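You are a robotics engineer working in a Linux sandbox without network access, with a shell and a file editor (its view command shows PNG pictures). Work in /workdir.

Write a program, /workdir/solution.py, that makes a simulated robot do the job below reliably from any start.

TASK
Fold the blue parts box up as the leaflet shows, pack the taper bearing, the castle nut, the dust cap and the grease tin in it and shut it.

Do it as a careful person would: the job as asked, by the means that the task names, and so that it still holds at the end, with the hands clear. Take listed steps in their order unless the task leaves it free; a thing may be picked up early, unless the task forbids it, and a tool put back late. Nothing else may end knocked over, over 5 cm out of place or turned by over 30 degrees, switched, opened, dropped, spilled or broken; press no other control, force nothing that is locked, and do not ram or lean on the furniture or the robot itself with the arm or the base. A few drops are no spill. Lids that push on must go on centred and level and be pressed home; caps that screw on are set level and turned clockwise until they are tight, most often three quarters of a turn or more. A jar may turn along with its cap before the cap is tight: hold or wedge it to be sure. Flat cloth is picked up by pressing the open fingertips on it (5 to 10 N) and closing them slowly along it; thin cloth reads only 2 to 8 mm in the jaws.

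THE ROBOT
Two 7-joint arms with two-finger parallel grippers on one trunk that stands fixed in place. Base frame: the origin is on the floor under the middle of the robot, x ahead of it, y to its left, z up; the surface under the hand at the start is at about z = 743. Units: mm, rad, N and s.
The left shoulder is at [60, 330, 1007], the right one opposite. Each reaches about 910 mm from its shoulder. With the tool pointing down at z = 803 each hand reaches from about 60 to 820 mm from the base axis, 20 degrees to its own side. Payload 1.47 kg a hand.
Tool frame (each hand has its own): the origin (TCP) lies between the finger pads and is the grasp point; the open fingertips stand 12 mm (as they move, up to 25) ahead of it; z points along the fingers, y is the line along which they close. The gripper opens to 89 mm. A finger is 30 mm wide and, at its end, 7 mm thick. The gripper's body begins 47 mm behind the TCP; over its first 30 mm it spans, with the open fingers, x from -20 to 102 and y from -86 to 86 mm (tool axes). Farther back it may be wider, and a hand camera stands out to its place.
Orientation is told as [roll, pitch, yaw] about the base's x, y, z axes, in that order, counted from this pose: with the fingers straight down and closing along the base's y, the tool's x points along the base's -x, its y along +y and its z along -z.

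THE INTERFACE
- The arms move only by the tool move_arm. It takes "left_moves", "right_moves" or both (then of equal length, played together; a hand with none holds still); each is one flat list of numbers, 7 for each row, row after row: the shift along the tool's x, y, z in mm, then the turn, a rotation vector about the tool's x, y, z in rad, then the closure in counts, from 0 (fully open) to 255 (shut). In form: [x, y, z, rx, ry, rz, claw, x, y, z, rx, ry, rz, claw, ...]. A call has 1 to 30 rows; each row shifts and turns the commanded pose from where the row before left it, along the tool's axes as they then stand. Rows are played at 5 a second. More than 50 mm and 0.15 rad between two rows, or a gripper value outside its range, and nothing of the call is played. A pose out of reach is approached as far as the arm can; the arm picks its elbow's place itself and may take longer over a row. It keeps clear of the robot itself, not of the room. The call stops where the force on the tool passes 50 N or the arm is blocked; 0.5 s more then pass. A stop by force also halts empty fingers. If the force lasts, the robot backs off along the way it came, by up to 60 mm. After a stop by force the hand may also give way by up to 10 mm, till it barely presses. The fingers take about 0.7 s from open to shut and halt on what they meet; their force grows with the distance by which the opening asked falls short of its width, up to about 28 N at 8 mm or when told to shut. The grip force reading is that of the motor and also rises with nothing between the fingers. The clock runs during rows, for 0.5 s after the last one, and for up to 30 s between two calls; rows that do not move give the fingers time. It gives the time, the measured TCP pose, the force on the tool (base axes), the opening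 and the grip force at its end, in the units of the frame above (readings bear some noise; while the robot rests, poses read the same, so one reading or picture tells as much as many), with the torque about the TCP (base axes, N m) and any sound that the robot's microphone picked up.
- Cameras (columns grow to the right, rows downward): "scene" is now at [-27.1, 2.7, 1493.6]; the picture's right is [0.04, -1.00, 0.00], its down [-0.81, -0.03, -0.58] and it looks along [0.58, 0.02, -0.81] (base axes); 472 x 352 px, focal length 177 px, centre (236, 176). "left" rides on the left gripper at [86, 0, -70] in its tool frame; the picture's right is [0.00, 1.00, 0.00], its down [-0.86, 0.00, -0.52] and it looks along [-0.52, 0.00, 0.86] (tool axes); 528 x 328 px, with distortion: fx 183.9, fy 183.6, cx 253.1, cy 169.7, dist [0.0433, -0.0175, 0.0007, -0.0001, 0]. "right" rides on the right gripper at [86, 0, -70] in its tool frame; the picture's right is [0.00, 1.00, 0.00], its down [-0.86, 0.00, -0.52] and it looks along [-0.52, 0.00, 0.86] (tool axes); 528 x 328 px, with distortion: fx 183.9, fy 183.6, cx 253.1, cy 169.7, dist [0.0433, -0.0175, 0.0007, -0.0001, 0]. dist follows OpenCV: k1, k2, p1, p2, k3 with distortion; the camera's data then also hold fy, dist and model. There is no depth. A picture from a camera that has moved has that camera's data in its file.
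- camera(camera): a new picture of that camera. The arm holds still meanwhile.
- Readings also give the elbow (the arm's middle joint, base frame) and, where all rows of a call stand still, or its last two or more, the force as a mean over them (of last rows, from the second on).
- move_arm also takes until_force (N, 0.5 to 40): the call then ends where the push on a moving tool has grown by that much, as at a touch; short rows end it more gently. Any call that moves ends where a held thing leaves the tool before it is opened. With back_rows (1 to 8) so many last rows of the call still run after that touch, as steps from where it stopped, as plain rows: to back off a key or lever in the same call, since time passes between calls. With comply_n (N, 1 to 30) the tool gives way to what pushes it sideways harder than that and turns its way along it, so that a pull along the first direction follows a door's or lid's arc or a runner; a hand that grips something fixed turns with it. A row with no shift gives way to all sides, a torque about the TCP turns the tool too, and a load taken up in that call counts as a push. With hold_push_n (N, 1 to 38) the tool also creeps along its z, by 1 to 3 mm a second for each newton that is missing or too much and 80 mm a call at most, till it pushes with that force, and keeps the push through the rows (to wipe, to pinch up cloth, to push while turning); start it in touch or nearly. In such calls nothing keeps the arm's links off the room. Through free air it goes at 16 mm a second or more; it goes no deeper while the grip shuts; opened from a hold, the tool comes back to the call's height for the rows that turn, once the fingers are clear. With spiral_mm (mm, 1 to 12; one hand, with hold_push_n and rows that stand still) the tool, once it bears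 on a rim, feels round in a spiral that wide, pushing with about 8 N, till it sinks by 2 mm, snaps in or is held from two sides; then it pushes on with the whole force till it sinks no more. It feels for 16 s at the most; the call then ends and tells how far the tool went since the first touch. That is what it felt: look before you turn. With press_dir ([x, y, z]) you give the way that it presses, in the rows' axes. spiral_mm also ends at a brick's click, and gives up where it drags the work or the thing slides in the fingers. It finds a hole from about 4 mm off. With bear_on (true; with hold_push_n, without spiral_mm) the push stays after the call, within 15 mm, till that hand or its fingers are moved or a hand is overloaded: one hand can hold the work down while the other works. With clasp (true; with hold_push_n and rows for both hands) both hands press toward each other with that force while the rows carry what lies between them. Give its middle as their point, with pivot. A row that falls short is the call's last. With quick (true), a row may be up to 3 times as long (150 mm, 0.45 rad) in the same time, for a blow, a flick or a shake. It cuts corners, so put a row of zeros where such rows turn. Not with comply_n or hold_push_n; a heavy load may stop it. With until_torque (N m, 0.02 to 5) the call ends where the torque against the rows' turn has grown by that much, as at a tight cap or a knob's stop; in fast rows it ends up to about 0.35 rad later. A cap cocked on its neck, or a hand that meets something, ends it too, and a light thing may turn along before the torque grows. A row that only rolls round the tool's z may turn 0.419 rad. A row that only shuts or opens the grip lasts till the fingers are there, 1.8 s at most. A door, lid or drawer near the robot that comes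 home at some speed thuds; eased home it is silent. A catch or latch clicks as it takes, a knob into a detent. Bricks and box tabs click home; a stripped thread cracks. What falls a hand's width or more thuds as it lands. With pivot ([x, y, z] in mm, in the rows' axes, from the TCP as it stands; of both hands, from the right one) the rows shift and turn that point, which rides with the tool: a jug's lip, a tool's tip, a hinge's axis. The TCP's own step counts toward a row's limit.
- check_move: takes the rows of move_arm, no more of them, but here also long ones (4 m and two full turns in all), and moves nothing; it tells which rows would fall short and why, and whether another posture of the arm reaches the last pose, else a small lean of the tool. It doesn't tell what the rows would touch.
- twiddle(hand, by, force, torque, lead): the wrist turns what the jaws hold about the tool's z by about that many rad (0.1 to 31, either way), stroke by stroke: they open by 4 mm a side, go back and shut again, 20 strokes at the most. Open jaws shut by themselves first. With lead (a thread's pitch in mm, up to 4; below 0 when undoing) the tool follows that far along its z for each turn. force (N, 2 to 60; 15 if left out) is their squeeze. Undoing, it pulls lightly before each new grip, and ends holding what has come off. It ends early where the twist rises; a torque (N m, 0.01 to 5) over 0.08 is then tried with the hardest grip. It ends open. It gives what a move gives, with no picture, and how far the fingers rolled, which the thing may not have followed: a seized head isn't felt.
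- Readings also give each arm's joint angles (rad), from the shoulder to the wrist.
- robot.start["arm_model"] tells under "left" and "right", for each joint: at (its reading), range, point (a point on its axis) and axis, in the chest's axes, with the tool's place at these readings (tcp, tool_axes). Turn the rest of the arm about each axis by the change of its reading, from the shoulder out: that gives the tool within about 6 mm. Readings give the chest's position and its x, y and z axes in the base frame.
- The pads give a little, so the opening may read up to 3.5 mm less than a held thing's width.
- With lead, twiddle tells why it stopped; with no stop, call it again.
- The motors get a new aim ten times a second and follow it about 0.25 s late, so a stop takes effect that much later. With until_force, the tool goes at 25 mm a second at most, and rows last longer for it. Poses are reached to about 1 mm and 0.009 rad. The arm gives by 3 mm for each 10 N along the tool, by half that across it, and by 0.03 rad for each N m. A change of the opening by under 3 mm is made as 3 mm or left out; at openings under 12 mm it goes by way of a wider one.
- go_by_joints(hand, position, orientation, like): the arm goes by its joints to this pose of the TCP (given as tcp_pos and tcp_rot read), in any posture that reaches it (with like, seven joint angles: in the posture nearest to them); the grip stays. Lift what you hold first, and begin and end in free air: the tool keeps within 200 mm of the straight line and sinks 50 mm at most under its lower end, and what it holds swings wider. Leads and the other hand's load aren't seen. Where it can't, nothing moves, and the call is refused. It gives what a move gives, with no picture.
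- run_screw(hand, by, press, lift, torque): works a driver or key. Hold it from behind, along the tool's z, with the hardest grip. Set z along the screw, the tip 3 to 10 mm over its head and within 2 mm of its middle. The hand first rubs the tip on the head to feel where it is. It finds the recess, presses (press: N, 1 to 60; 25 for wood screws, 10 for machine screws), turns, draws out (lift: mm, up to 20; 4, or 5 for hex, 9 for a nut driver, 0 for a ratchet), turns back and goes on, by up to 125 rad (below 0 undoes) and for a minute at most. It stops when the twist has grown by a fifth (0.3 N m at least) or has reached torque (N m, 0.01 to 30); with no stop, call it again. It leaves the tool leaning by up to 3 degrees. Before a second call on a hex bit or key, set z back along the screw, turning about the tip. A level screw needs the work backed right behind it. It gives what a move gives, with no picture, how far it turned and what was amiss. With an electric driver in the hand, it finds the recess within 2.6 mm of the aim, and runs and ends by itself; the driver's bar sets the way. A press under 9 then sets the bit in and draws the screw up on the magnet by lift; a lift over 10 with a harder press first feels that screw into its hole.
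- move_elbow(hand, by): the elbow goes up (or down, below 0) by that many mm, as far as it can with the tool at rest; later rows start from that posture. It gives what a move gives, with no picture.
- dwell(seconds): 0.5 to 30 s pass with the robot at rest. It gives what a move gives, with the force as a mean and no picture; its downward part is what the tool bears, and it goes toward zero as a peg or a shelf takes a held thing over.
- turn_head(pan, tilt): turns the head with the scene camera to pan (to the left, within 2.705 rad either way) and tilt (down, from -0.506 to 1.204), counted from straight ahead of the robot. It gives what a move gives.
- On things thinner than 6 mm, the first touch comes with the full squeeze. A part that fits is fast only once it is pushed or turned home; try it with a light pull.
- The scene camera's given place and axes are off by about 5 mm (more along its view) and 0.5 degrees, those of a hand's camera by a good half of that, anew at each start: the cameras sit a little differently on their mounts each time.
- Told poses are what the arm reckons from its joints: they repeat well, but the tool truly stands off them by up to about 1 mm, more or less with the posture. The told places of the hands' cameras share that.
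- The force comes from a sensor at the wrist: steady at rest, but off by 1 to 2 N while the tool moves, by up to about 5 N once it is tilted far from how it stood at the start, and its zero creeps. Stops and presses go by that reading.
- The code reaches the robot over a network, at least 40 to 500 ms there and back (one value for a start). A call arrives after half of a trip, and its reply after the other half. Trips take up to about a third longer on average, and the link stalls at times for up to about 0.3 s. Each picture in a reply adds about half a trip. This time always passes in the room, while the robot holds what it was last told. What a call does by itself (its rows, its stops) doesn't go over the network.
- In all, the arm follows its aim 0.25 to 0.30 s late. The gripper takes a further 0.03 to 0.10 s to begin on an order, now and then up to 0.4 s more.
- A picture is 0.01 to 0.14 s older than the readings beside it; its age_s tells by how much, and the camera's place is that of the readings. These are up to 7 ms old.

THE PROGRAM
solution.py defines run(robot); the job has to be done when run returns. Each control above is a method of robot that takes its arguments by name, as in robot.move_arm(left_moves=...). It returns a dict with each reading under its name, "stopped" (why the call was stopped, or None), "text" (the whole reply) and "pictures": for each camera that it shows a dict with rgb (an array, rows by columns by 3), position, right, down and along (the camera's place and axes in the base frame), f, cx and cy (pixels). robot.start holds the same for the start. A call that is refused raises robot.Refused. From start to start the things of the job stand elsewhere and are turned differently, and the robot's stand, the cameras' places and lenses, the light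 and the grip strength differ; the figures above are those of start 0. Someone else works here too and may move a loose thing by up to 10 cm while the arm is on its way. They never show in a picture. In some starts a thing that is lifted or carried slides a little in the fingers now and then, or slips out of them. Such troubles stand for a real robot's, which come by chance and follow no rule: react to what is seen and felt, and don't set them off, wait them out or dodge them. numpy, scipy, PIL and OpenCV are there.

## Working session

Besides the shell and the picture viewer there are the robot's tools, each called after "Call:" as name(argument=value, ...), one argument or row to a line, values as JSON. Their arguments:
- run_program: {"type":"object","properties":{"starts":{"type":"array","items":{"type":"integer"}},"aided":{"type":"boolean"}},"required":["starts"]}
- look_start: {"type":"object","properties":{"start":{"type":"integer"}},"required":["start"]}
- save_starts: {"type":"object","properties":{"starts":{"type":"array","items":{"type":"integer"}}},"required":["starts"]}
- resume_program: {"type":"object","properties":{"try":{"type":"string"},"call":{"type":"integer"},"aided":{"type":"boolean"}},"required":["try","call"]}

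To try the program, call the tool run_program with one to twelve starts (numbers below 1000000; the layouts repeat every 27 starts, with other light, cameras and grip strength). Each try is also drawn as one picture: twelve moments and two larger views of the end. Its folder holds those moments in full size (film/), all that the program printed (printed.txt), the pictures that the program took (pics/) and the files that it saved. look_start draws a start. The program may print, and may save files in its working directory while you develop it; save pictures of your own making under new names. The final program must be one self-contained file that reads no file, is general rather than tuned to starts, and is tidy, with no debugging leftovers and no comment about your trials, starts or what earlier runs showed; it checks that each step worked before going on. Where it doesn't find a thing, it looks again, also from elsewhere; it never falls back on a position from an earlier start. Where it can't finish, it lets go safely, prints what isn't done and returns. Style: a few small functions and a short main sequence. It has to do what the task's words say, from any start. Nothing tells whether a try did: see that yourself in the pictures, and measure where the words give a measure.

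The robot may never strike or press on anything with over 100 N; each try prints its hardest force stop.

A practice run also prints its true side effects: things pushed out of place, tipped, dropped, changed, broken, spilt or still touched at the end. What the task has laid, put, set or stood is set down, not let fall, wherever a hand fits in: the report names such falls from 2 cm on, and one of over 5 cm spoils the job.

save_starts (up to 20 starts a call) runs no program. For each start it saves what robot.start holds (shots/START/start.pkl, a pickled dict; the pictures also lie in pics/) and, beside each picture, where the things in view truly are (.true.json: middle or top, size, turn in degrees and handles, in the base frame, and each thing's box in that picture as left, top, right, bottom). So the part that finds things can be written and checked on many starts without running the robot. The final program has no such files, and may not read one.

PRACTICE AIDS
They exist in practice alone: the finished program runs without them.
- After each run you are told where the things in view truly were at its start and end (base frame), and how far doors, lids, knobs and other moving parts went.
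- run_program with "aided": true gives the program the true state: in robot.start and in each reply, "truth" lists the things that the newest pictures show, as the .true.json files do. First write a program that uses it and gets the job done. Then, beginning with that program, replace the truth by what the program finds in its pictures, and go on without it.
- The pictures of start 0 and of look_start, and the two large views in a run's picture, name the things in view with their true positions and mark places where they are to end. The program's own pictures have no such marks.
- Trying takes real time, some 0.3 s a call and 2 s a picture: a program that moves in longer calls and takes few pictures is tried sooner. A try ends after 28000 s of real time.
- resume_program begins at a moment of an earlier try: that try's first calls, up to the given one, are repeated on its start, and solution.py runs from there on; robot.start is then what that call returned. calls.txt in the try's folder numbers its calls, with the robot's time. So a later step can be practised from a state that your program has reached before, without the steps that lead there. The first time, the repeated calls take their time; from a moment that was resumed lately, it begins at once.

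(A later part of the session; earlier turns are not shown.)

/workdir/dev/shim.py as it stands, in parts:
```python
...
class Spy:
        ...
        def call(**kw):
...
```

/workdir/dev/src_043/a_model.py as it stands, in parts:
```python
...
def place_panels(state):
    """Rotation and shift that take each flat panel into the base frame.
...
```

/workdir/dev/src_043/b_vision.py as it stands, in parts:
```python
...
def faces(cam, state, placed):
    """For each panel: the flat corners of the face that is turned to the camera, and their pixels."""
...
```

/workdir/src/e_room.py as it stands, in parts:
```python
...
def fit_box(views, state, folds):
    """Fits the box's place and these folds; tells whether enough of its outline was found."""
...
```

Call:
run_program(
  starts=[5,26,37,47],
  aided=true,
)

```text
start 5: the program ran to its end; ended at 1185 s after 581 calls; force stops 0; side effects: none; picture: runs/044_start5/film.png
truly, at the start (base frame, mm): blue parts box middle [549.0, 29.0, 747.0], turned 116.0 degrees; taper bearing middle [475.0, 227.0, 754.0], turned 130.0 degrees; blue parts box inside top [548.0, 29.0, 749.0], turned 116.0 degrees; castle nut middle [397.0, 179.0, 755.0], turned -57.0 degrees; dust cap middle [635.0, -215.0, 755.0], turned 58.0 degrees; grease tin middle [749.0, -175.0, 755.0], turned 129.0 degrees; blue parts box left back ear middle [523.0, -126.0, 747.0], turned to 0.0 degrees (shut 90.0, open 0.0); blue parts box left side middle [606.0, -85.0, 747.0], turned to 0.0 degrees (shut 90.0, open 0.0); blue parts box left lid wing middle [437.0, -158.0, 747.0], turned to 0.0 degrees (shut 90.0, open 0.0); blue parts box right side middle [492.0, 144.0, 747.0], turned to 0.0 degrees (shut 90.0, open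 0.0); blue parts box right back ear middle [409.0, 103.0, 747.0], turned to 0.0 degrees (shut 90.0, open 0.0); blue parts box right front ear middle [578.0, 186.0, 747.0], turned to 0.0 degrees (shut 90.0, open 0.0); blue parts box left front ear middle [691.0, -43.0, 747.0], turned to -0.0 degrees (shut 90.0, open 0.0); blue parts box right lid wing middle [332.0, 54.0, 747.0], turned to 0.0 degrees (shut 90.0, open 0.0); blue parts box back wall middle [466.0, -12.0, 747.0], turned to -0.0 degrees (shut 90.0, open 0.0); blue parts box lid middle [387.0, -51.0, 747.0], turned to -0.0 degrees (shut 90.0, open 0.0)
truly, at the end (base frame, mm): blue parts box inside top [474.0, 1.0, 749.0], turned -91.0 degrees; blue parts box right side middle [471.0, -105.0, 769.0], turned to 90.4 degrees (shut 90.0, open 0.0); blue parts box left side middle [473.0, 107.0, 769.0], turned to 90.5 degrees (shut 90.0, open 0.0); blue parts box left lid wing middle [479.0, 103.0, 771.0], turned to 89.2 degrees (shut 90.0, open 0.0); blue parts box wall top middle [404.0, 2.0, 791.0], turned to 87.9 degrees (shut 90.0, open 0.0); blue parts box lid middle [479.0, 1.0, 787.0], turned to 95.6 degrees (shut 90.0, open 0.0); blue parts box inner wall middle [407.0, 2.0, 770.0], turned to 91.2 degrees (shut 90.0, open 0.0); blue parts box front wall middle [400.0, 2.0, 769.0], turned to 89.3 degrees (shut 90.0, open 0.0); blue parts box back wall middle [545.0, 0.0, 769.0], turned to 87.2 degrees (shut 90.0, open 0.0); leaflet middle [763.0, 421.0, 879.0], turned -78.0 degrees
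truly, parts that move: blue parts box left back ear turns from 90 (shut) to 0 (open) degrees: 0 at the start, -74.4 to 144.3 on the way, 89.4 at the end; blue parts box left side turns from 90 (shut) to 0 (open) degrees: 0 at the start, 0 to 159.3 on the way, 90.5 at the end; blue parts box left lid wing turns from 90 (shut) to 0 (open) degrees: 0 at the start, -0.3 to 158.7 on the way, 89.2 at the end; blue parts box right side turns from 90 (shut) to 0 (open) degrees: 0 at the start, 0 to 159.6 on the way, 90.4 at the end; blue parts box right back ear turns from 90 (shut) to 0 (open) degrees: 0 at the start, -75.3 to 144 on the way, 89.4 at the end; blue parts box right front ear turns from 90 (shut) to 0 (open) degrees: 0 at the start, -75.3 to 141.9 on the way, 89.5 at the end; blue parts box left front ear turns from 90 (shut) to 0 (open) degrees: -0 at the start, -74.4 to 144.5 on the way, 89.5 at the end; blue parts box right lid wing turns from 90 (shut) to 0 (open) degrees: 0 at the start, -0.3 to 160.1 on the way, 87.7 at the end
The box is folded, packed and shut.

start 26: the program ran to its end; ended at 980 s after 459 calls; force stops 0; side effects: none; picture: runs/044_start26/film.png
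truly, at the start (base frame, mm): blue parts box middle [450.0, -141.0, 741.0], turned -78.0 degrees; taper bearing middle [521.0, 229.0, 747.0], turned -34.0 degrees; blue parts box inside top [451.0, -141.0, 742.0], turned -78.0 degrees; castle nut middle [402.0, 100.0, 748.0], turned -23.0 degrees; dust cap middle [330.0, -363.0, 749.0], turned -2.0 degrees; grease tin middle [510.0, -358.0, 748.0], turned 27.0 degrees; blue parts box left back ear middle [513.0, 3.0, 741.0], turned to 0.0 degrees (shut 90.0, open 0.0); blue parts box left side middle [422.0, -16.0, 741.0], turned to 0.0 degrees (shut 90.0, open 0.0); blue parts box right side middle [477.0, -267.0, 741.0], turned to 0.0 degrees (shut 90.0, open 0.0); blue parts box right front ear middle [384.0, -287.0, 741.0], turned to -0.0 degrees (shut 90.0, open 0.0); blue parts box left lid wing middle [604.0, 13.0, 741.0], turned to 0.0 degrees (shut 90.0, open 0.0); blue parts box left front ear middle [329.0, -37.0, 741.0], turned to -0.0 degrees (shut 90.0, open 0.0); blue parts box right back ear middle [568.0, -246.0, 741.0], turned to 0.0 degrees (shut 90.0, open 0.0); blue parts box back wall middle [541.0, -121.0, 741.0], turned to -0.0 degrees (shut 90.0, open 0.0); blue parts box lid middle [627.0, -103.0, 741.0], turned to 0.0 degrees (shut 90.0, open 0.0); blue parts box right lid wing middle [655.0, -217.0, 741.0], turned to 0.0 degrees (shut 90.0, open 0.0)
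truly, at the end (base frame, mm): blue parts box inside top [413.0, -99.0, 742.0], turned -101.0 degrees; blue parts box right side middle [392.0, -203.0, 763.0], turned to 90.0 degrees (shut 90.0, open 0.0); blue parts box left side middle [432.0, 6.0, 763.0], turned to 90.4 degrees (shut 90.0, open 0.0); blue parts box left lid wing middle [436.0, -1.0, 764.0], turned to 94.1 degrees (shut 90.0, open 0.0); blue parts box wall top middle [344.0, -86.0, 784.0], turned to 88.4 degrees (shut 90.0, open 0.0); blue parts box lid middle [418.0, -100.0, 781.0], turned to 95.6 degrees (shut 90.0, open 0.0); blue parts box inner wall middle [348.0, -87.0, 763.0], turned to 90.7 degrees (shut 90.0, open 0.0); blue parts box front wall middle [341.0, -85.0, 763.0], turned to 89.3 degrees (shut 90.0, open 0.0); blue parts box back wall middle [483.0, -112.0, 763.0], turned to 87.3 degrees (shut 90.0, open 0.0); leaflet middle [798.0, 195.0, 872.0], turned -80.0 degrees
truly, parts that move: blue parts box left back ear turns from 90 (shut) to 0 (open) degrees: 0 at the start, -72.9 to 145.9 on the way, 89.4 at the end; blue parts box left side turns from 90 (shut) to 0 (open) degrees: 0 at the start, 0 to 158.9 on the way, 90.4 at the end; blue parts box right side turns from 90 (shut) to 0 (open) degrees: 0 at the start, 0 to 159.6 on the way, 90 at the end; blue parts box right front ear turns from 90 (shut) to 0 (open) degrees: -0 at the start, -75.2 to 142.8 on the way, 89.5 at the end; blue parts box left lid wing turns from 90 (shut) to 0 (open) degrees: 0 at the start, 0 to 162.4 on the way, 94.1 at the end; blue parts box left front ear turns from 90 (shut) to 0 (open) degrees: -0 at the start, -72.9 to 144.2 on the way, 89.6 at the end; blue parts box right back ear turns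 from 90 (shut) to 0 (open) degrees: 0 at the start, -75.2 to 146.3 on the way, 89.4 at the end; blue parts box back wall turns from 90 (shut) to 0 (open) degrees: -0 at the start, -0.9 to 90.6 on the way, 87.3 at the end
The box is folded, packed and shut.

start 37: the program ran to its end; ended at 919 s after 458 calls; force stops 0; side effects: none; picture: runs/044_start37/film.png
truly, at the start (base frame, mm): blue parts box middle [457.0, -6.0, 737.0], turned -82.0 degrees; taper bearing middle [395.0, 199.0, 744.0], turned 149.0 degrees; blue parts box inside top [459.0, -6.0, 739.0], turned -82.0 degrees; castle nut middle [522.0, 265.0, 745.0], turned -80.0 degrees; dust cap middle [546.0, -264.0, 745.0], turned 8.0 degrees; grease tin middle [637.0, -224.0, 745.0], turned 71.0 degrees; blue parts box right front ear middle [381.0, -147.0, 737.0], turned to -0.0 degrees (shut 90.0, open 0.0); blue parts box right side middle [476.0, -133.0, 737.0], turned to 0.0 degrees (shut 90.0, open 0.0); blue parts box right back ear middle [567.0, -119.0, 737.0], turned to 0.0 degrees (shut 90.0, open 0.0); blue parts box left side middle [438.0, 121.0, 737.0], turned to 0.0 degrees (shut 90.0, open 0.0); blue parts box front wall middle [365.0, -20.0, 737.0], turned to -0.0 degrees (shut 90.0, open 0.0); blue parts box left front ear middle [344.0, 107.0, 737.0], turned to -0.0 degrees (shut 90.0, open 0.0); blue parts box wall top middle [340.0, -23.0, 737.0], turned to -0.0 degrees (shut 90.0, open 0.0); blue parts box inner wall middle [316.0, -27.0, 737.0], turned to 0.0 degrees (shut 90.0, open 0.0); blue parts box left back ear middle [530.0, 134.0, 737.0], turned to 0.0 degrees (shut 90.0, open 0.0); blue parts box back wall middle [549.0, 8.0, 737.0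], turned to -0.0 degrees (shut 90.0, open 0.0)
truly, at the end (base frame, mm): blue parts box inside top [479.0, -38.0, 739.0], turned -92.0 degrees; blue parts box left side middle [482.0, 69.0, 759.0], turned to 90.3 degrees (shut 90.0, open 0.0); blue parts box right side middle [473.0, -144.0, 759.0], turned to 90.4 degrees (shut 90.0, open 0.0); blue parts box left lid wing middle [487.0, 62.0, 761.0], turned to 95.8 degrees (shut 90.0, open 0.0); blue parts box right lid wing middle [478.0, -139.0, 761.0], turned to 94.2 degrees (shut 90.0, open 0.0); blue parts box wall top middle [409.0, -35.0, 781.0], turned to 87.1 degrees (shut 90.0, open 0.0); blue parts box lid middle [484.0, -38.0, 777.0], turned to 95.6 degrees (shut 90.0, open 0.0); blue parts box inner wall middle [413.0, -35.0, 760.0], turned to 92.0 degrees (shut 90.0, open 0.0); blue parts box front wall middle [406.0, -35.0, 759.0], turned to 89.3 degrees (shut 90.0, open 0.0); blue parts box back wall middle [550.0, -41.0, 759.0], turned to 87.3 degrees (shut 90.0, open 0.0); leaflet middle [861.0, 302.0, 868.0], turned -106.0 degrees
truly, parts that move: blue parts box right front ear turns from 90 (shut) to 0 (open) degrees: -0 at the start, -74.6 to 143.9 on the way, 89.6 at the end; blue parts box right side turns from 90 (shut) to 0 (open) degrees: 0 at the start, 0 to 159.4 on the way, 90.4 at the end; blue parts box right back ear turns from 90 (shut) to 0 (open) degrees: 0 at the start, -74.5 to 146.3 on the way, 89.4 at the end; blue parts box left side turns from 90 (shut) to 0 (open) degrees: 0 at the start, 0 to 159.8 on the way, 90.3 at the end; blue parts box front wall turns from 90 (shut) to 0 (open) degrees: -0 at the start, -0 to 90.6 on the way, 89.3 at the end; blue parts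 box left front ear turns from 90 (shut) to 0 (open) degrees: -0 at the start, -75.7 to 143.9 on the way, 89.5 at the end; blue parts box wall top turns from 90 (shut) to 0 (open) degrees: -0 at the start, -0 to 98.4 on the way, 87.1 at the end; blue parts box inner wall turns from 90 (shut) to 0 (open) degrees: 0 at the start, 0 to 109.3 on the way, 92 at the end
The box is folded, packed and shut.

start 47: the program ran to its end; ended at 750 s after 334 calls; force stops 0; side effects: kit box on the floor; picture: runs/044_start47/film.png
truly, at the start (base frame, mm): blue parts box middle [584.0, -159.0, 737.0], turned -94.0 degrees; taper bearing middle [786.0, 18.0, 743.0], turned -111.0 degrees; blue parts box inside top [586.0, -159.0, 738.0], turned -94.0 degrees; castle nut middle [589.0, 116.0, 744.0], turned -113.0 degrees; dust cap middle [547.0, -401.0, 745.0], turned -9.0 degrees; grease tin middle [416.0, -367.0, 744.0], turned 155.0 degrees; blue parts box left front ear middle [498.0, -25.0, 737.0], turned to -0.0 degrees (shut 90.0, open 0.0); blue parts box left side middle [593.0, -31.0, 737.0], turned to 0.0 degrees (shut 90.0, open 0.0); blue parts box inner wall middle [442.0, -150.0, 737.0], turned to -0.0 degrees (shut 90.0, open 0.0); blue parts box wall top middle [466.0, -151.0, 737.0], turned to -0.0 degrees (shut 90.0, open 0.0); blue parts box front wall middle [491.0, -153.0, 737.0], turned to -0.0 degrees (shut 90.0, open 0.0); blue parts box right front ear middle [481.0, -281.0, 737.0], turned to -0.0 degrees (shut 90.0, open 0.0); blue parts box left back ear middle [685.0, -38.0, 737.0], turned to 0.0 degrees (shut 90.0, open 0.0); blue parts box right side middle [576.0, -287.0, 737.0], turned to 0.0 degrees (shut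 90.0, open 0.0); blue parts box right back ear middle [668.0, -293.0, 737.0], turned to 0.0 degrees (shut 90.0, open 0.0); blue parts box back wall middle [677.0, -165.0, 737.0], turned to -0.0 degrees (shut 90.0, open 0.0)
truly, at the end (base frame, mm): blue parts box middle [325.0, -186.0, 44.0], turned -113.0 degrees; taper bearing middle [558.0, 23.0, 743.0], turned -151.0 degrees; castle nut middle [591.0, 225.0, 744.0], turned -102.0 degrees; dust cap middle [547.0, -401.0, 745.0], turned -9.0 degrees; grease tin middle [416.0, -367.0, 744.0], turned 155.0 degrees
truly, parts that move: blue parts box left front ear turns from 90 (shut) to 0 (open) degrees: -0 at the start, -77 to 144.4 on the way, 89.6 at the end; blue parts box left side turns from 90 (shut) to 0 (open) degrees: 0 at the start, 0 to 160.2 on the way, 90.6 at the end; blue parts box inner wall turns from 90 (shut) to 0 (open) degrees: -0 at the start, -0 to 109 on the way, 91.9 at the end; blue parts box wall top turns from 90 (shut) to 0 (open) degrees: -0 at the start, -0 to 98.5 on the way, 87.1 at the end; blue parts box front wall turns from 90 (shut) to 0 (open) degrees: -0 at the start, -0 to 90.6 on the way, 89.3 at the end; blue parts box right front ear turns from 90 (shut) to 0 (open) degrees: -0 at the start, -75.9 to 140.7 on the way, 89.6 at the end; blue parts box left back ear turns from 90 (shut) to 0 (open) degrees: 0 at the start, -76.9 to 148.2 on the way, 86.8 at the end; blue parts box right side turns from 90 (shut) to 0 (open) degrees: 0 at the start, 0 to 159.8 on the way, 90.7 at the end
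Stopped: lost sight of the box. Not done: pack, shut lid
```

```bash
cd /workdir && dev/S "" "FAILED|END|>>|STEP"
```

```text
== runs/044_start26
STEP find_box call 0 t 0.0 cpu 0
STEP make_room call 24 t 39.2 cpu 2
STEP fold_tray call 116 t 213.1 cpu 8
   >> 211 lock_front heard: click, click
STEP fold_back_ears call 222 t 482.4 cpu 13
STEP raise_lid call 248 t 542.0 cpu 16
STEP fold_lid_flaps call 255 t 565.9 cpu 16
   >> 288 fold_wing stopped in row 5 (left hand): the held thing left the tool; the commanded pose is now the measured one
STEP pack call 311 t 708.1 cpu 19
STEP shut_lid call 428 t 895.4 cpu 25
END 459 979.0
== runs/044_start37
STEP find_box call 0 t 0.0 cpu 0
STEP make_room call 24 t 37.4 cpu 3
STEP fold_tray call 116 t 195.6 cpu 8
   >> 202 lock_front heard: click, click
STEP fold_back_ears call 213 t 433.0 cpu 13
STEP raise_lid call 239 t 491.3 cpu 15
STEP fold_lid_flaps call 246 t 515.0 cpu 15
STEP pack call 302 t 655.4 cpu 18
   >> 317 put_in stopped in row 6 (left hand): the held thing left the tool; the commanded pose is now the measured one
STEP shut_lid call 427 t 835.8 cpu 25
END 458 918.8
== runs/044_start47
STEP find_box call 0 t 0.0 cpu 1
STEP make_room call 24 t 38.7 cpu 2
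STEP fold_tray call 121 t 214.3 cpu 11
   >> 207 lock_front heard: click, click
STEP fold_back_ears call 218 t 470.1 cpu 15
STEP raise_lid call 244 t 533.1 cpu 18
STEP fold_lid_flaps call 251 t 556.6 cpu 18
STEP pack call 307 t 704.2 cpu 21
FAILED Failed('lost sight of the box') ['pack:1130', 'put_in:1118', 'look:573']
   >> 329 set_down heard: thud
END 334 750.0
== runs/044_start5
STEP find_box call 0 t 0.0 cpu 0
STEP make_room call 24 t 35.8 cpu 3
STEP fold_tray call 200 t 377.7 cpu 12
   >> 286 lock_front heard: click, click
STEP fold_back_ears call 297 t 612.1 cpu 17
STEP raise_lid call 323 t 667.9 cpu 19
STEP fold_lid_flaps call 330 t 690.3 cpu 19
STEP pack call 386 t 825.2 cpu 22
STEP shut_lid call 490 t 966.8 cpu 28
   >> 513 tuck_in stopped in row 6 (right hand): the held thing left the tool; the commanded pose is now the measured one
END 581 1185.1
```

```bash
cd /workdir && sed -n '/ \.292 /,$p' runs/044_start47/log.txt | cut -c1-170
```

```text
 .292 672s take_wall:932 l [-69.6 -67.7  11.2] F[1. 1. 3.] g9.5 
 .293 675s fold_tuck:1060 r [ 55.2  75.7 166.4] F[1. 2. 0.] g14.0 
 .294 677s fold_tuck:1061 r [ 45.2  75.  189.8] F[0. 1. 0.] g2.8 lid=6
 .295 682s fold_tuck:1063 r [ 45.3 175.1 144.7] F[1. 1. 1.] g3.2 LBE=87 lid=4 LF=88
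 .296 686s fold_tuck:1064 
 .297 688s fold_tuck:1065 r [ 45.5 182.  148. ] F[0. 2. 1.] g2.8 lid=2 LF=51
 .298 691s draw_out:1009 r [ 45.2 169.7 206.7] F[ 0.  1. -0.] g22.0 LF=49
 .299 696s leave_wall:937 l [-159.9  -68.1  129.8] F[ 0.  1. -1.] g40.5 
 .300 697s fold_lid_flaps:1088 r [164.7 108.9 216.7] F[-0.  1.  0.] g22.0 RBE=87
 .301 698s rest:541 l [-159.8  -67.7  150.2] F[ 0.  0. -1.] g40.5 
 .302 700s rest:542 l [-189.   -30.2  190.4] F[ 0.  1. -1.] g40.5 
 .303 701s rest:541 r [165.4 109.3 217.2] F[0. 1. 0.] g22.0 
 .304 703s rest:542 r [190.4 -29.4 190.3] F[0. 1. 0.] g22.0 
 .305 704s rest:543 l [-189.1  -31.1  189.5] F[ 0.  0. -1.] g88.8 r [190.5 -29.6 190. ] F[0. 1. 0.] g88.8 
fit 307 fold_lid_flaps n=346 err [0.5 3.3] -0.4 BW 43/82 lid -0/0 LF 52/49 LLW 93/94 RLW 94/94
STEP pack call 307 t 704.2 cpu 21
 .308 707s survey:550 l [-189.2  -27.3  200.1] F[ 0.  0. -1.] g88.8 
 .309 709s survey:551 l [-490.  -105.3  294.6] F[ 0.  0. -1.] g88.8 BW=43
 .310 710s survey:550 r [190.7 -25.9 200.2] F[0. 1. 0.] g88.8 
 .311 712s survey:551 r [450.  -94.9 294.7] F[0. 1. 1.] g88.8 
fit 314 loose_parts n=748 err [0.1 0.7] -0.2
parts [ 418. -367.]tin2 [590. 226.]nut2 [ 548. -401.]cap1 [779. 141.]ing4
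 .315 719s pick_up:658 l [-160.3  221.6   91.9] F[ 0.  0. -1.] g88.8 
parts [774. 140.]ing2
 .317 721s pick_up:663 l [-165.9  238.9   37.4] F[ 0.  1. -0.] g76.5 
 .318 723s pick_up:664 l [-166.2  239.3    5.8] F[ 0.  0. -1.] g76.5 
 .319 725s pick_up:666 l [-165.8  238.8    7. ] F[ 0.  0. -1.] g52.0 
 .320 726s pick_up:667 l [-165.3  238.5   30.9] F[ 0.  1. -2.] g52.0 
 .321 728s put_in:1115 l [-165.8  238.5   64.7] F[ 0.  0. -2.] g52.0 
 .322 731s put_in:1116 l [-45.7  25.1  64.4] F[-0. -0. -2.] g52.0 BW=45
fit 324 put_in n=0 err [ 285.6 -439.2] 30.8
fit 325 put_in n=10 err [ 309.8 -421. ] 34.4
FAILED Failed('lost sight of the box') ['pack:1130', 'put_in:1118', 'look:573']
 .329 740s set_down:678 l [ 100.5 -255.7    5.1] F[ 0.  1. -1.] g52.0 
   >> 329 set_down heard: thud
 .330 742s set_down:680 l [ 100.9 -256.    70.1] F[ 0.  0. -0.] g61.5 
 .331 745s draw_out:1009 l [ 101.5 -271.   128. ] F[ 0.  0. -1.] g61.5 
 .332 746s let_go:1225 l [ 101.5 -270.6  229.8] F[-0.  1. -1.] g61.5 
 .333 749s draw_out:1009 r [ 610.6 -344.6  354.3] F[0. 1. 0.] g88.8 
 .334 750s let_go:1225 r [ 610.4 -344.6  354.4] F[0. 1. 0.] g88.8 
END 334 750.0
```

View /workdir/runs/044_start47/film.png

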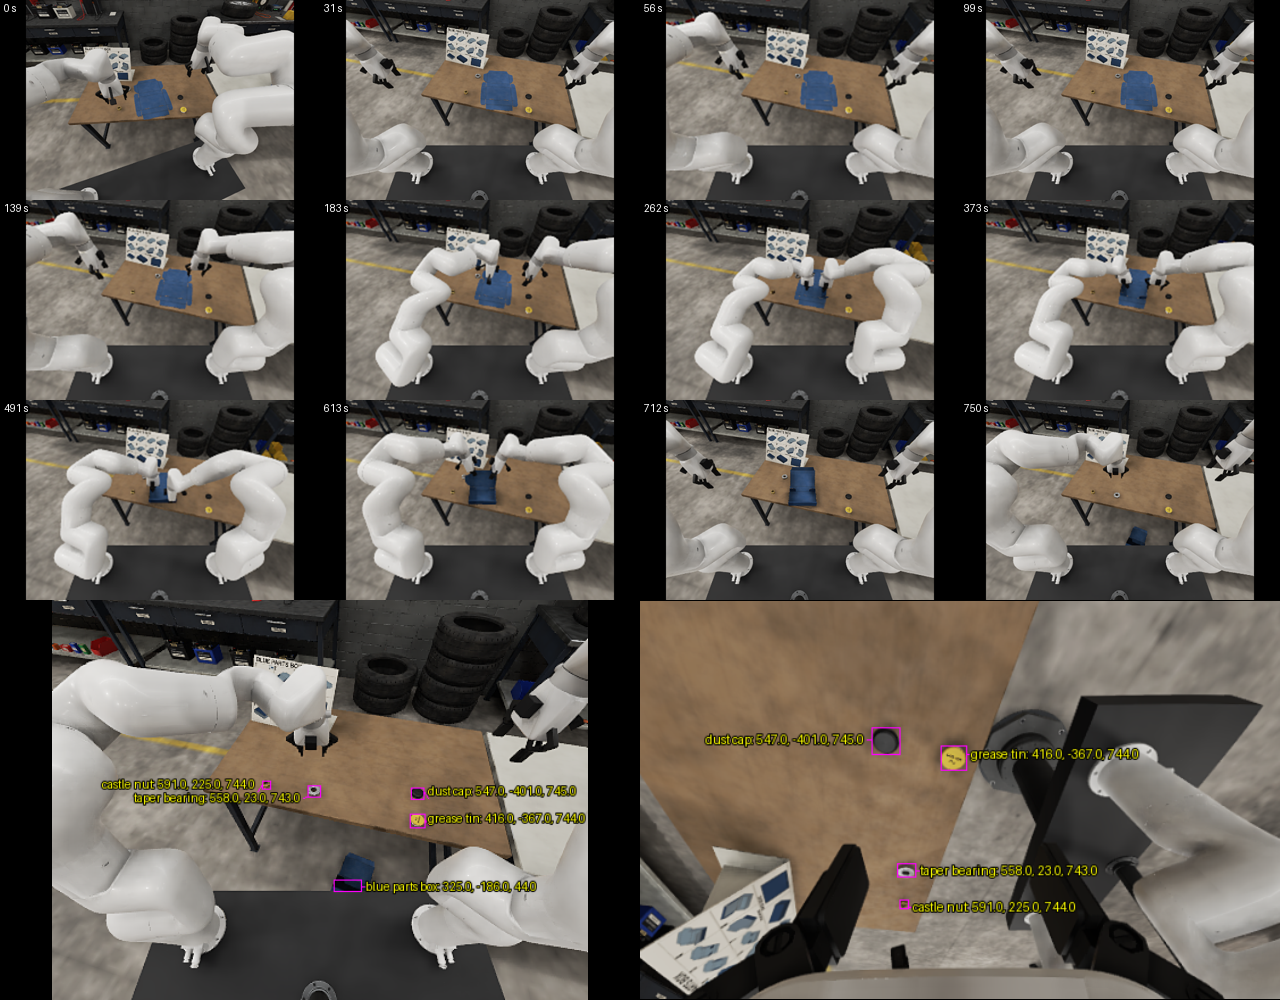

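```bash
cd /workdir && grep place runs/044_start47/log.txt; echo 26; sed -n '/ \.283 /,/ \.291 /p' runs/044_start26/log.txt | cut -c1-150; echo 37; sed -n '/ \.314 /,/ \.336 /p' runs/044_start37/log.txt | grep -v survey| cut -c1-150; echo 5; sed -n '/STEP shut_lid/,$p' runs/044_start5/log.txt | grep -v rest: | cut -c1-150
```

```text
place [615, -120, -102]
place [560, -22, -90]
place [560, -22, -90]
26
 .283 639s fold_wing:1038 l [-96.1  51.2 131.8] F[ 3. -1. -0.] g3.2 LLW=104
 .284 643s fold_wing:1039 
 .285 645s fold_wing:1040 l [-112.7   53.3  131.6] F[ 2. -1.  0.] g2.9 LLW=60
 .286 648s draw_out:1009 l [-128.1   27.3  183.6] F[-0.  0. -0.] g22.0 
 .287 654s fold_wing:1043 l [-81.1  61.3 127.9] F[-2. -2. -0.] g30.8 LLW=125
 .288 655s fold_wing:1044 l [-80.3  66.6 128.1] F[ 1. -0.  0.] g13.1 LLW=162
   >> 288 fold_wing stopped in row 5 (left hand): the held thing left the tool; the commanded pose is now the measured one
 .289 661s fold_wing:1045 
 .290 664s fold_wing:1046 l [-169.5   49.5  197.9] F[-0. -0. -1.] g52.0 LLW=95
 .291 669s fold_wing:1048 l [-190.2  -59.5  170.4] F[-0. -0. -0.] g52.0 
37
 .314 674s pick_up:666 l [-232.  -103.6    6.6] F[ 1.  0. -2.] g51.1 
 .315 675s pick_up:667 l [-231.2 -103.4   31.1] F[ 1.  0. -2.] g51.1 
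 .316 676s put_in:1115 l [-231.3 -103.1   63.8] F[ 1. -0. -2.] g51.1 
 .317 678s put_in:1116 l [-156.9   25.9   61. ] F[ 0.  0. -0.] g0.0 
   >> 317 put_in stopped in row 6 (left hand): the held thing left the tool; the commanded pose is now the measured one
 .318 679s put_in:1121 l [-129.9  -20.9  129.4] F[ 0.  0. -0.] g0.0 
 .319 682s pack:1131 l [-70.5  -9.4 169.7] F[1. 0. 0.] g88.5 r [ 69.8  -9.6 170.2] F[ 0.  1. -0.] g88.9 
fit 321 pack n=305 err [0.1 1.9] -0.1
fit 330 loose_parts n=875 err [0.2 0.8] 0.3
parts [490. 149.]ing6 [523. 266.]nut2 [ 551. -290.]cap1 [ 658. -294.]tin8
 .331 698s pick_up:658 r [-186.7   -2.8   94.5] F[-1.  1. -0.] g88.9 
parts [484. 150.]ing2
 .333 700s pick_up:663 r [-187.1   -9.7   36.9] F[-0.  1. -0.] g76.0 
 .334 702s pick_up:664 r [-187.2   -9.3    4.4] F[ 0.  0. -0.] g76.0 
 .335 703s pick_up:666 r [-186.7   -9.6    6.4] F[-0.  1. -2.] g50.3 
 .336 706s pick_up:667 r [-187.3   -9.8   30.7] F[-0.  1. -2.] g50.3 
5
STEP shut_lid call 490 t 966.8 cpu 28
fit 497 shut_lid n=392 err [-1.  -0.4] 0.0 BW 47/43 lid -4/1 LF 53/49
 .498 979s pull_lid_over:1167 l [-15.3 -81.6  34.1] F[ 0. -2.  0.] g0.0 
 .499 982s pull_lid_over:1170 r [ 25.  195.7 104.5] F[ 1.  0. -0.] g60.4 
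 .500 989s pull_lid_over:1171 r [ 25.1  59.5 163.8] F[ 1.  1. -0.] g60.4 BW=82 lid=5
 .501 994s lower:1164 r [ 24.8 -32.  117.6] F[1. 2. 0.] g67.3 BW=91 lid=44
 .502 996s pull_lid_over:1173 l [-170.2   30.6  109.6] F[ 0. -1. -0.] g88.9 LBE=90
 .503 999s lower:1164 r [ 24.9 -57.   84.2] F[1. 1. 1.] g67.3 lid=67
fit 505 shut_lid n=293 err [ 3.2 -0.2] -0.2 BW 90/91 lid 67/67
 .506 1004s tuck_in:1184 l [-14.7  84.7  22.8] F[ 0.  1. -1.] g0.0 RBE=90
 .507 1008s tuck_in:1186 r [ 25.2 -40.9  71.5] F[ 2. -4.  2.] g44.8 BW=86 lid=76 LF=85
 .508 1009s tuck_in:1187 r [ 24.4 -42.6  61.6] F[ 2. -5.  5.] g42.6 lid=80 LF=89
 .509 1011s tuck_in:1189 r [ 25.1 -54.4  68.3] F[3. 3. 6.] g71.4 LF=87
 .510 1013s tuck_in:1191 r [ 23.6 -56.6  48.7] F[ 2.  2. 12.] g76.4 BW=88 lid=78 LF=90
 .511 1024s tuck_in:1192 
 .512 1026s tuck_in:1193 l [-169.5  100.1   70.6] F[ 0. -0. -0.] g0.0 
 .513 1028s tuck_in:1194 r [ 24.  -60.2  56. ] F[ 0. -0.  2.] g71.8 BW=86 lid=80 LF=87
   >> 513 tuck_in stopped in row 6 (right hand): the held thing left the tool; the commanded pose is now the measured one
 .519 1041s shut_lid:1206 
fit 521 shut_lid n=447 err [-0.6 -0.3] 0.4 BW 85/86 lid 80/80
fit 528 shut_lid n=487 err [-0.6  0. ] 0.3 BW 84/86 lid 81/80 LF 75/87
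 .529 1052s pull_lid_over:1167 l [-14.9 -82.   34.3] F[ 1. -2. -0.] g0.0 
 .530 1055s pull_lid_over:1170 r [ 24.7 -89.6  88.7] F[ 0.  0. -0.] g60.0 
 .531 1062s pull_lid_over:1171 r [ 24.9   2.  159.8] F[ 1.  1. -0.] g60.0 
 .532 1065s pull_lid_over:1171 r [ 24.5  59.  163.6] F[ 1.  0. -0.] g60.0 
 .533 1071s lower:1164 r [ 24.9 -32.2 117. ] F[ 0.  1. -1.] g65.0 
 .534 1073s pull_lid_over:1173 l [-170.4   30.6  110.1] F[ 0. -1. -0.] g88.5 
 .535 1076s lower:1164 r [ 24.9 -57.8  83. ] F[ 0.  1. -0.] g65.0 
fit 537 shut_lid n=334 err [ 2.7 -0.7] -0.6 BW 85/86 lid 80/80
 .538 1080s tuck_in:1184 l [-15.4  84.3  22.3] F[ 0.  1. -1.] g0.0 
 .539 1085s tuck_in:1186 r [ 23.7 -40.3  71.8] F[ 0. -2.  2.] g44.1 
 .540 1088s tuck_in:1187 r [ 24.2 -41.3  69. ] F[ 2. -3.  2.] g42.6 LF=86
 .541 1090s tuck_in:1193 l [-170.2  100.2   69.4] F[ 1. -0.  0.] g0.0 LF=68
 .542 1094s tuck_in:1194 r [ 24.  -40.6 119.6] F[1. 0. 1.] g41.4 lid=63 LF=53
 .548 1110s shut_lid:1206 
fit 550 shut_lid n=370 err [-0.8  0.5] -0.2 BW 40/78 lid 60/46
fit 557 shut_lid n=366 err [-0.9  0.6] -0.2 BW 51/78 lid 44/46 LF 44/53
 .558 1120s pull_lid_over:1167 l [-15.5 -82.3  34.1] F[ 1. -2. -1.] g0.0 BW=50
 .559 1123s pull_lid_over:1170 r [ 25.   73.4 162.9] F[ 1.  1. -0.] g60.0 
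 .560 1127s pull_lid_over:1171 r [ 25.   58.9 163.1] F[ 1.  0. -0.] g60.0 
 .561 1133s lower:1164 r [ 25.9 -26.1 126. ] F[ 5.  5. 11.] g68.0 LLW=90 lid=61 RBE=96 RLW=87
 .562 1135s pull_lid_over:1173 l [-170.4   31.1  110.2] F[ 1. -1. -0.] g88.9 LBE=89
 .563 1138s lower:1164 r [ 25.3 -58.1  83.1] F[1. 1. 0.] g66.5 lid=75
fit 565 shut_lid n=255 err [ 3.2 -1.4] 0.1 BW 84/50 lid 76/75
 .566 1142s tuck_in:1184 l [-15.6  85.   22.9] F[-0.  2.  0.] g0.0 BW=87 lid=72 RBE=89
 .567 1146s tuck_in:1186 r [ 24.7 -40.6  71.6] F[ 1. -3.  2.] g43.7 BW=85 lid=76 LF=89
 .568 1150s tuck_in:1187 r [ 24.6 -42.2  61.3] F[ 1. -3.  2.] g43.7 lid=81 LF=90
 .569 1152s tuck_in:1189 r [ 24.8 -56.6  67.1] F[1. 3. 2.] g70.7 
 .570 1154s tuck_in:1191 r [ 25.1 -58.7  41.4] F[1. 1. 4.] g70.7 BW=87 lid=96 LF=84
 .571 1165s tuck_in:1192 
 .572 1167s tuck_in:1193 l [-170.3   98.3   69.8] F[ 1. -0. -0.] g0.0 
 .573 1171s tuck_in:1194 r [ 25.2 -59.8  88.6] F[ 1.  1. -0.] g69.9 
 .579 1185s shut_lid:1206 
fit 581 shut_lid n=444 err [-0.9  0. ] -0.4 BW 85/87 lid 96/96
END 581 1185.1
```

```bash
cd /workdir && ls runs/044_start5/pics/*.png | tail -14 | xargs -n1 basename | tr '\n' ' '; for s in 26 37; do echo; echo $s; sed -n '/STEP shut_lid/,$p' runs/044_start$s/log.txt | grep -E "tuck_in|fit" | cut -c1-150; done; cat > dev/V <<'E'
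#!/usr/bin/env python3
# V run scale call[:l|r|s] ...  overlay (after refit unless raw) of saved views
import pickle,glob,os,sys
os.chdir('/workdir')
exec(''.join(open(f).read() for f in sorted(glob.glob('src/*.py'))))
def load(r):
    f=open(f'/workdir/runs/{r}/views.pkl','rb'); out={}
    try:
        while True: x=pickle.load(f); out[x[0]]=x
    except EOFError: return out
if __name__=='__main__':
    D=load(sys.argv[1]); k=float(sys.argv[2]); ims=[]; draw='plain' not in sys.argv
    for a in sys.argv[3:]:
        if a=='plain': continue
        n,_,w=a.partition(':'); n,views,st,fo,T=D[int(n)]; st=defaultdict(float,st); fit_box(views,st,fo)
        for cam in views:
            if w and cam['name'][0] not in w: continue
            P=[px for _,_,px in faces(cam,st,place_panels(st))]; c=np.median(np.vstack(P),0)
            im=cv2.resize(cam['rgb'][...,::-1],None,fx=k,fy=k,interpolation=cv2.INTER_CUBIC); im=(255*(im/255.)**.6).astype(np.uint8)
            if draw:
                for px in P: cv2.polylines(im,[np.round((px+.5)*k-.5).astype(np.int32)],True,(0,255,255),1)
            ims.append(cv2.getRectSubPix(im,(560,460),tuple(map(float,c*k))))
    n=min(3,len(ims)) if len(ims)!=4 else 2
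    while len(ims)%n: ims.append(ims[0]*0)
    cv2.imwrite('dev/m.png',np.vstack([np.hstack(ims[i:i+n]) for i in range(0,len(ims),n)]))
E
chmod +x dev/V; dev/V 044_start5 3 521 550 plain
```

```text
568_left.png 569_right.png 576_left.png 577_right.png 585_left.png 586_right.png 599_left.png 600_right.png 606_left.png 607_right.png 614_left.png 615_right.png 631_left.png 632_right.png 
26
fit 435 shut_lid n=432 err [0.5 2. ] 0.1 BW 43/44 lid 0/0 LF 49/49
fit 443 shut_lid n=269 err [-0.   1.5] 0.1 BW 87/91 lid 71/68
 .444 937s tuck_in:1184 l [-14.8  84.5  23.2] F[-0.  2. -1.] g0.0 RBE=90
 .445 941s tuck_in:1186 r [ 24.8 -40.3  71.2] F[-0. -4.  2.] g44.5 BW=85 lid=77 LF=88
 .446 942s tuck_in:1187 r [ 24.6 -41.   59.6] F[ 0. -4.  2.] g41.9 lid=81 LF=95
 .447 944s tuck_in:1189 r [ 24.8 -56.1  65.9] F[-0.  2.  2.] g70.4 LF=91
 .448 947s tuck_in:1191 r [ 24.4 -57.8  40.5] F[ 2. -0.  5.] g70.4 BW=87 lid=96 LF=84
 .449 958s tuck_in:1192 
 .450 961s tuck_in:1193 l [-168.7  100.1   69.4] F[-0. -1. -1.] g0.0 
 .451 965s tuck_in:1194 r [ 24.7 -58.9  88.3] F[-0.  0.  0.] g70.0 
fit 459 shut_lid n=508 err [-0.1  3.1] -0.2 BW 82/87 lid 98/96

37
fit 434 shut_lid n=411 err [0.7 2.3] 0.1 BW 44/43 lid -1/0 LF 51/50
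fit 442 shut_lid n=260 err [-0.3  0.5] 0.1 BW 88/91 lid 70/68
 .443 874s tuck_in:1184 l [-14.7  84.6  23.1] F[-1.  2.  1.] g0.0 RBE=90
 .444 878s tuck_in:1186 r [ 24.4 -40.5  71.1] F[-1. -4.  2.] g43.3 BW=85 lid=77 LF=90
 .445 882s tuck_in:1187 r [ 24.1 -41.3  61.5] F[-1. -3.  2.] g43.3 lid=81 LF=93
 .446 884s tuck_in:1189 r [ 24.3 -56.9  66.3] F[-0.  3.  2.] g70.6 LF=91
 .447 886s tuck_in:1191 r [ 24.6 -57.9  40.9] F[0. 1. 4.] g70.6 BW=87 lid=96 LF=84
 .448 897s tuck_in:1192 
 .449 900s tuck_in:1193 l [-170.2   99.8   68.7] F[-0. -0.  0.] g0.0 
 .450 904s tuck_in:1194 r [ 24.4 -58.7  88.3] F[-0.  1. -0.] g69.8 
fit 458 shut_lid n=436 err [-0.3  1.7] 0.4 BW 82/87 lid 97/96
```

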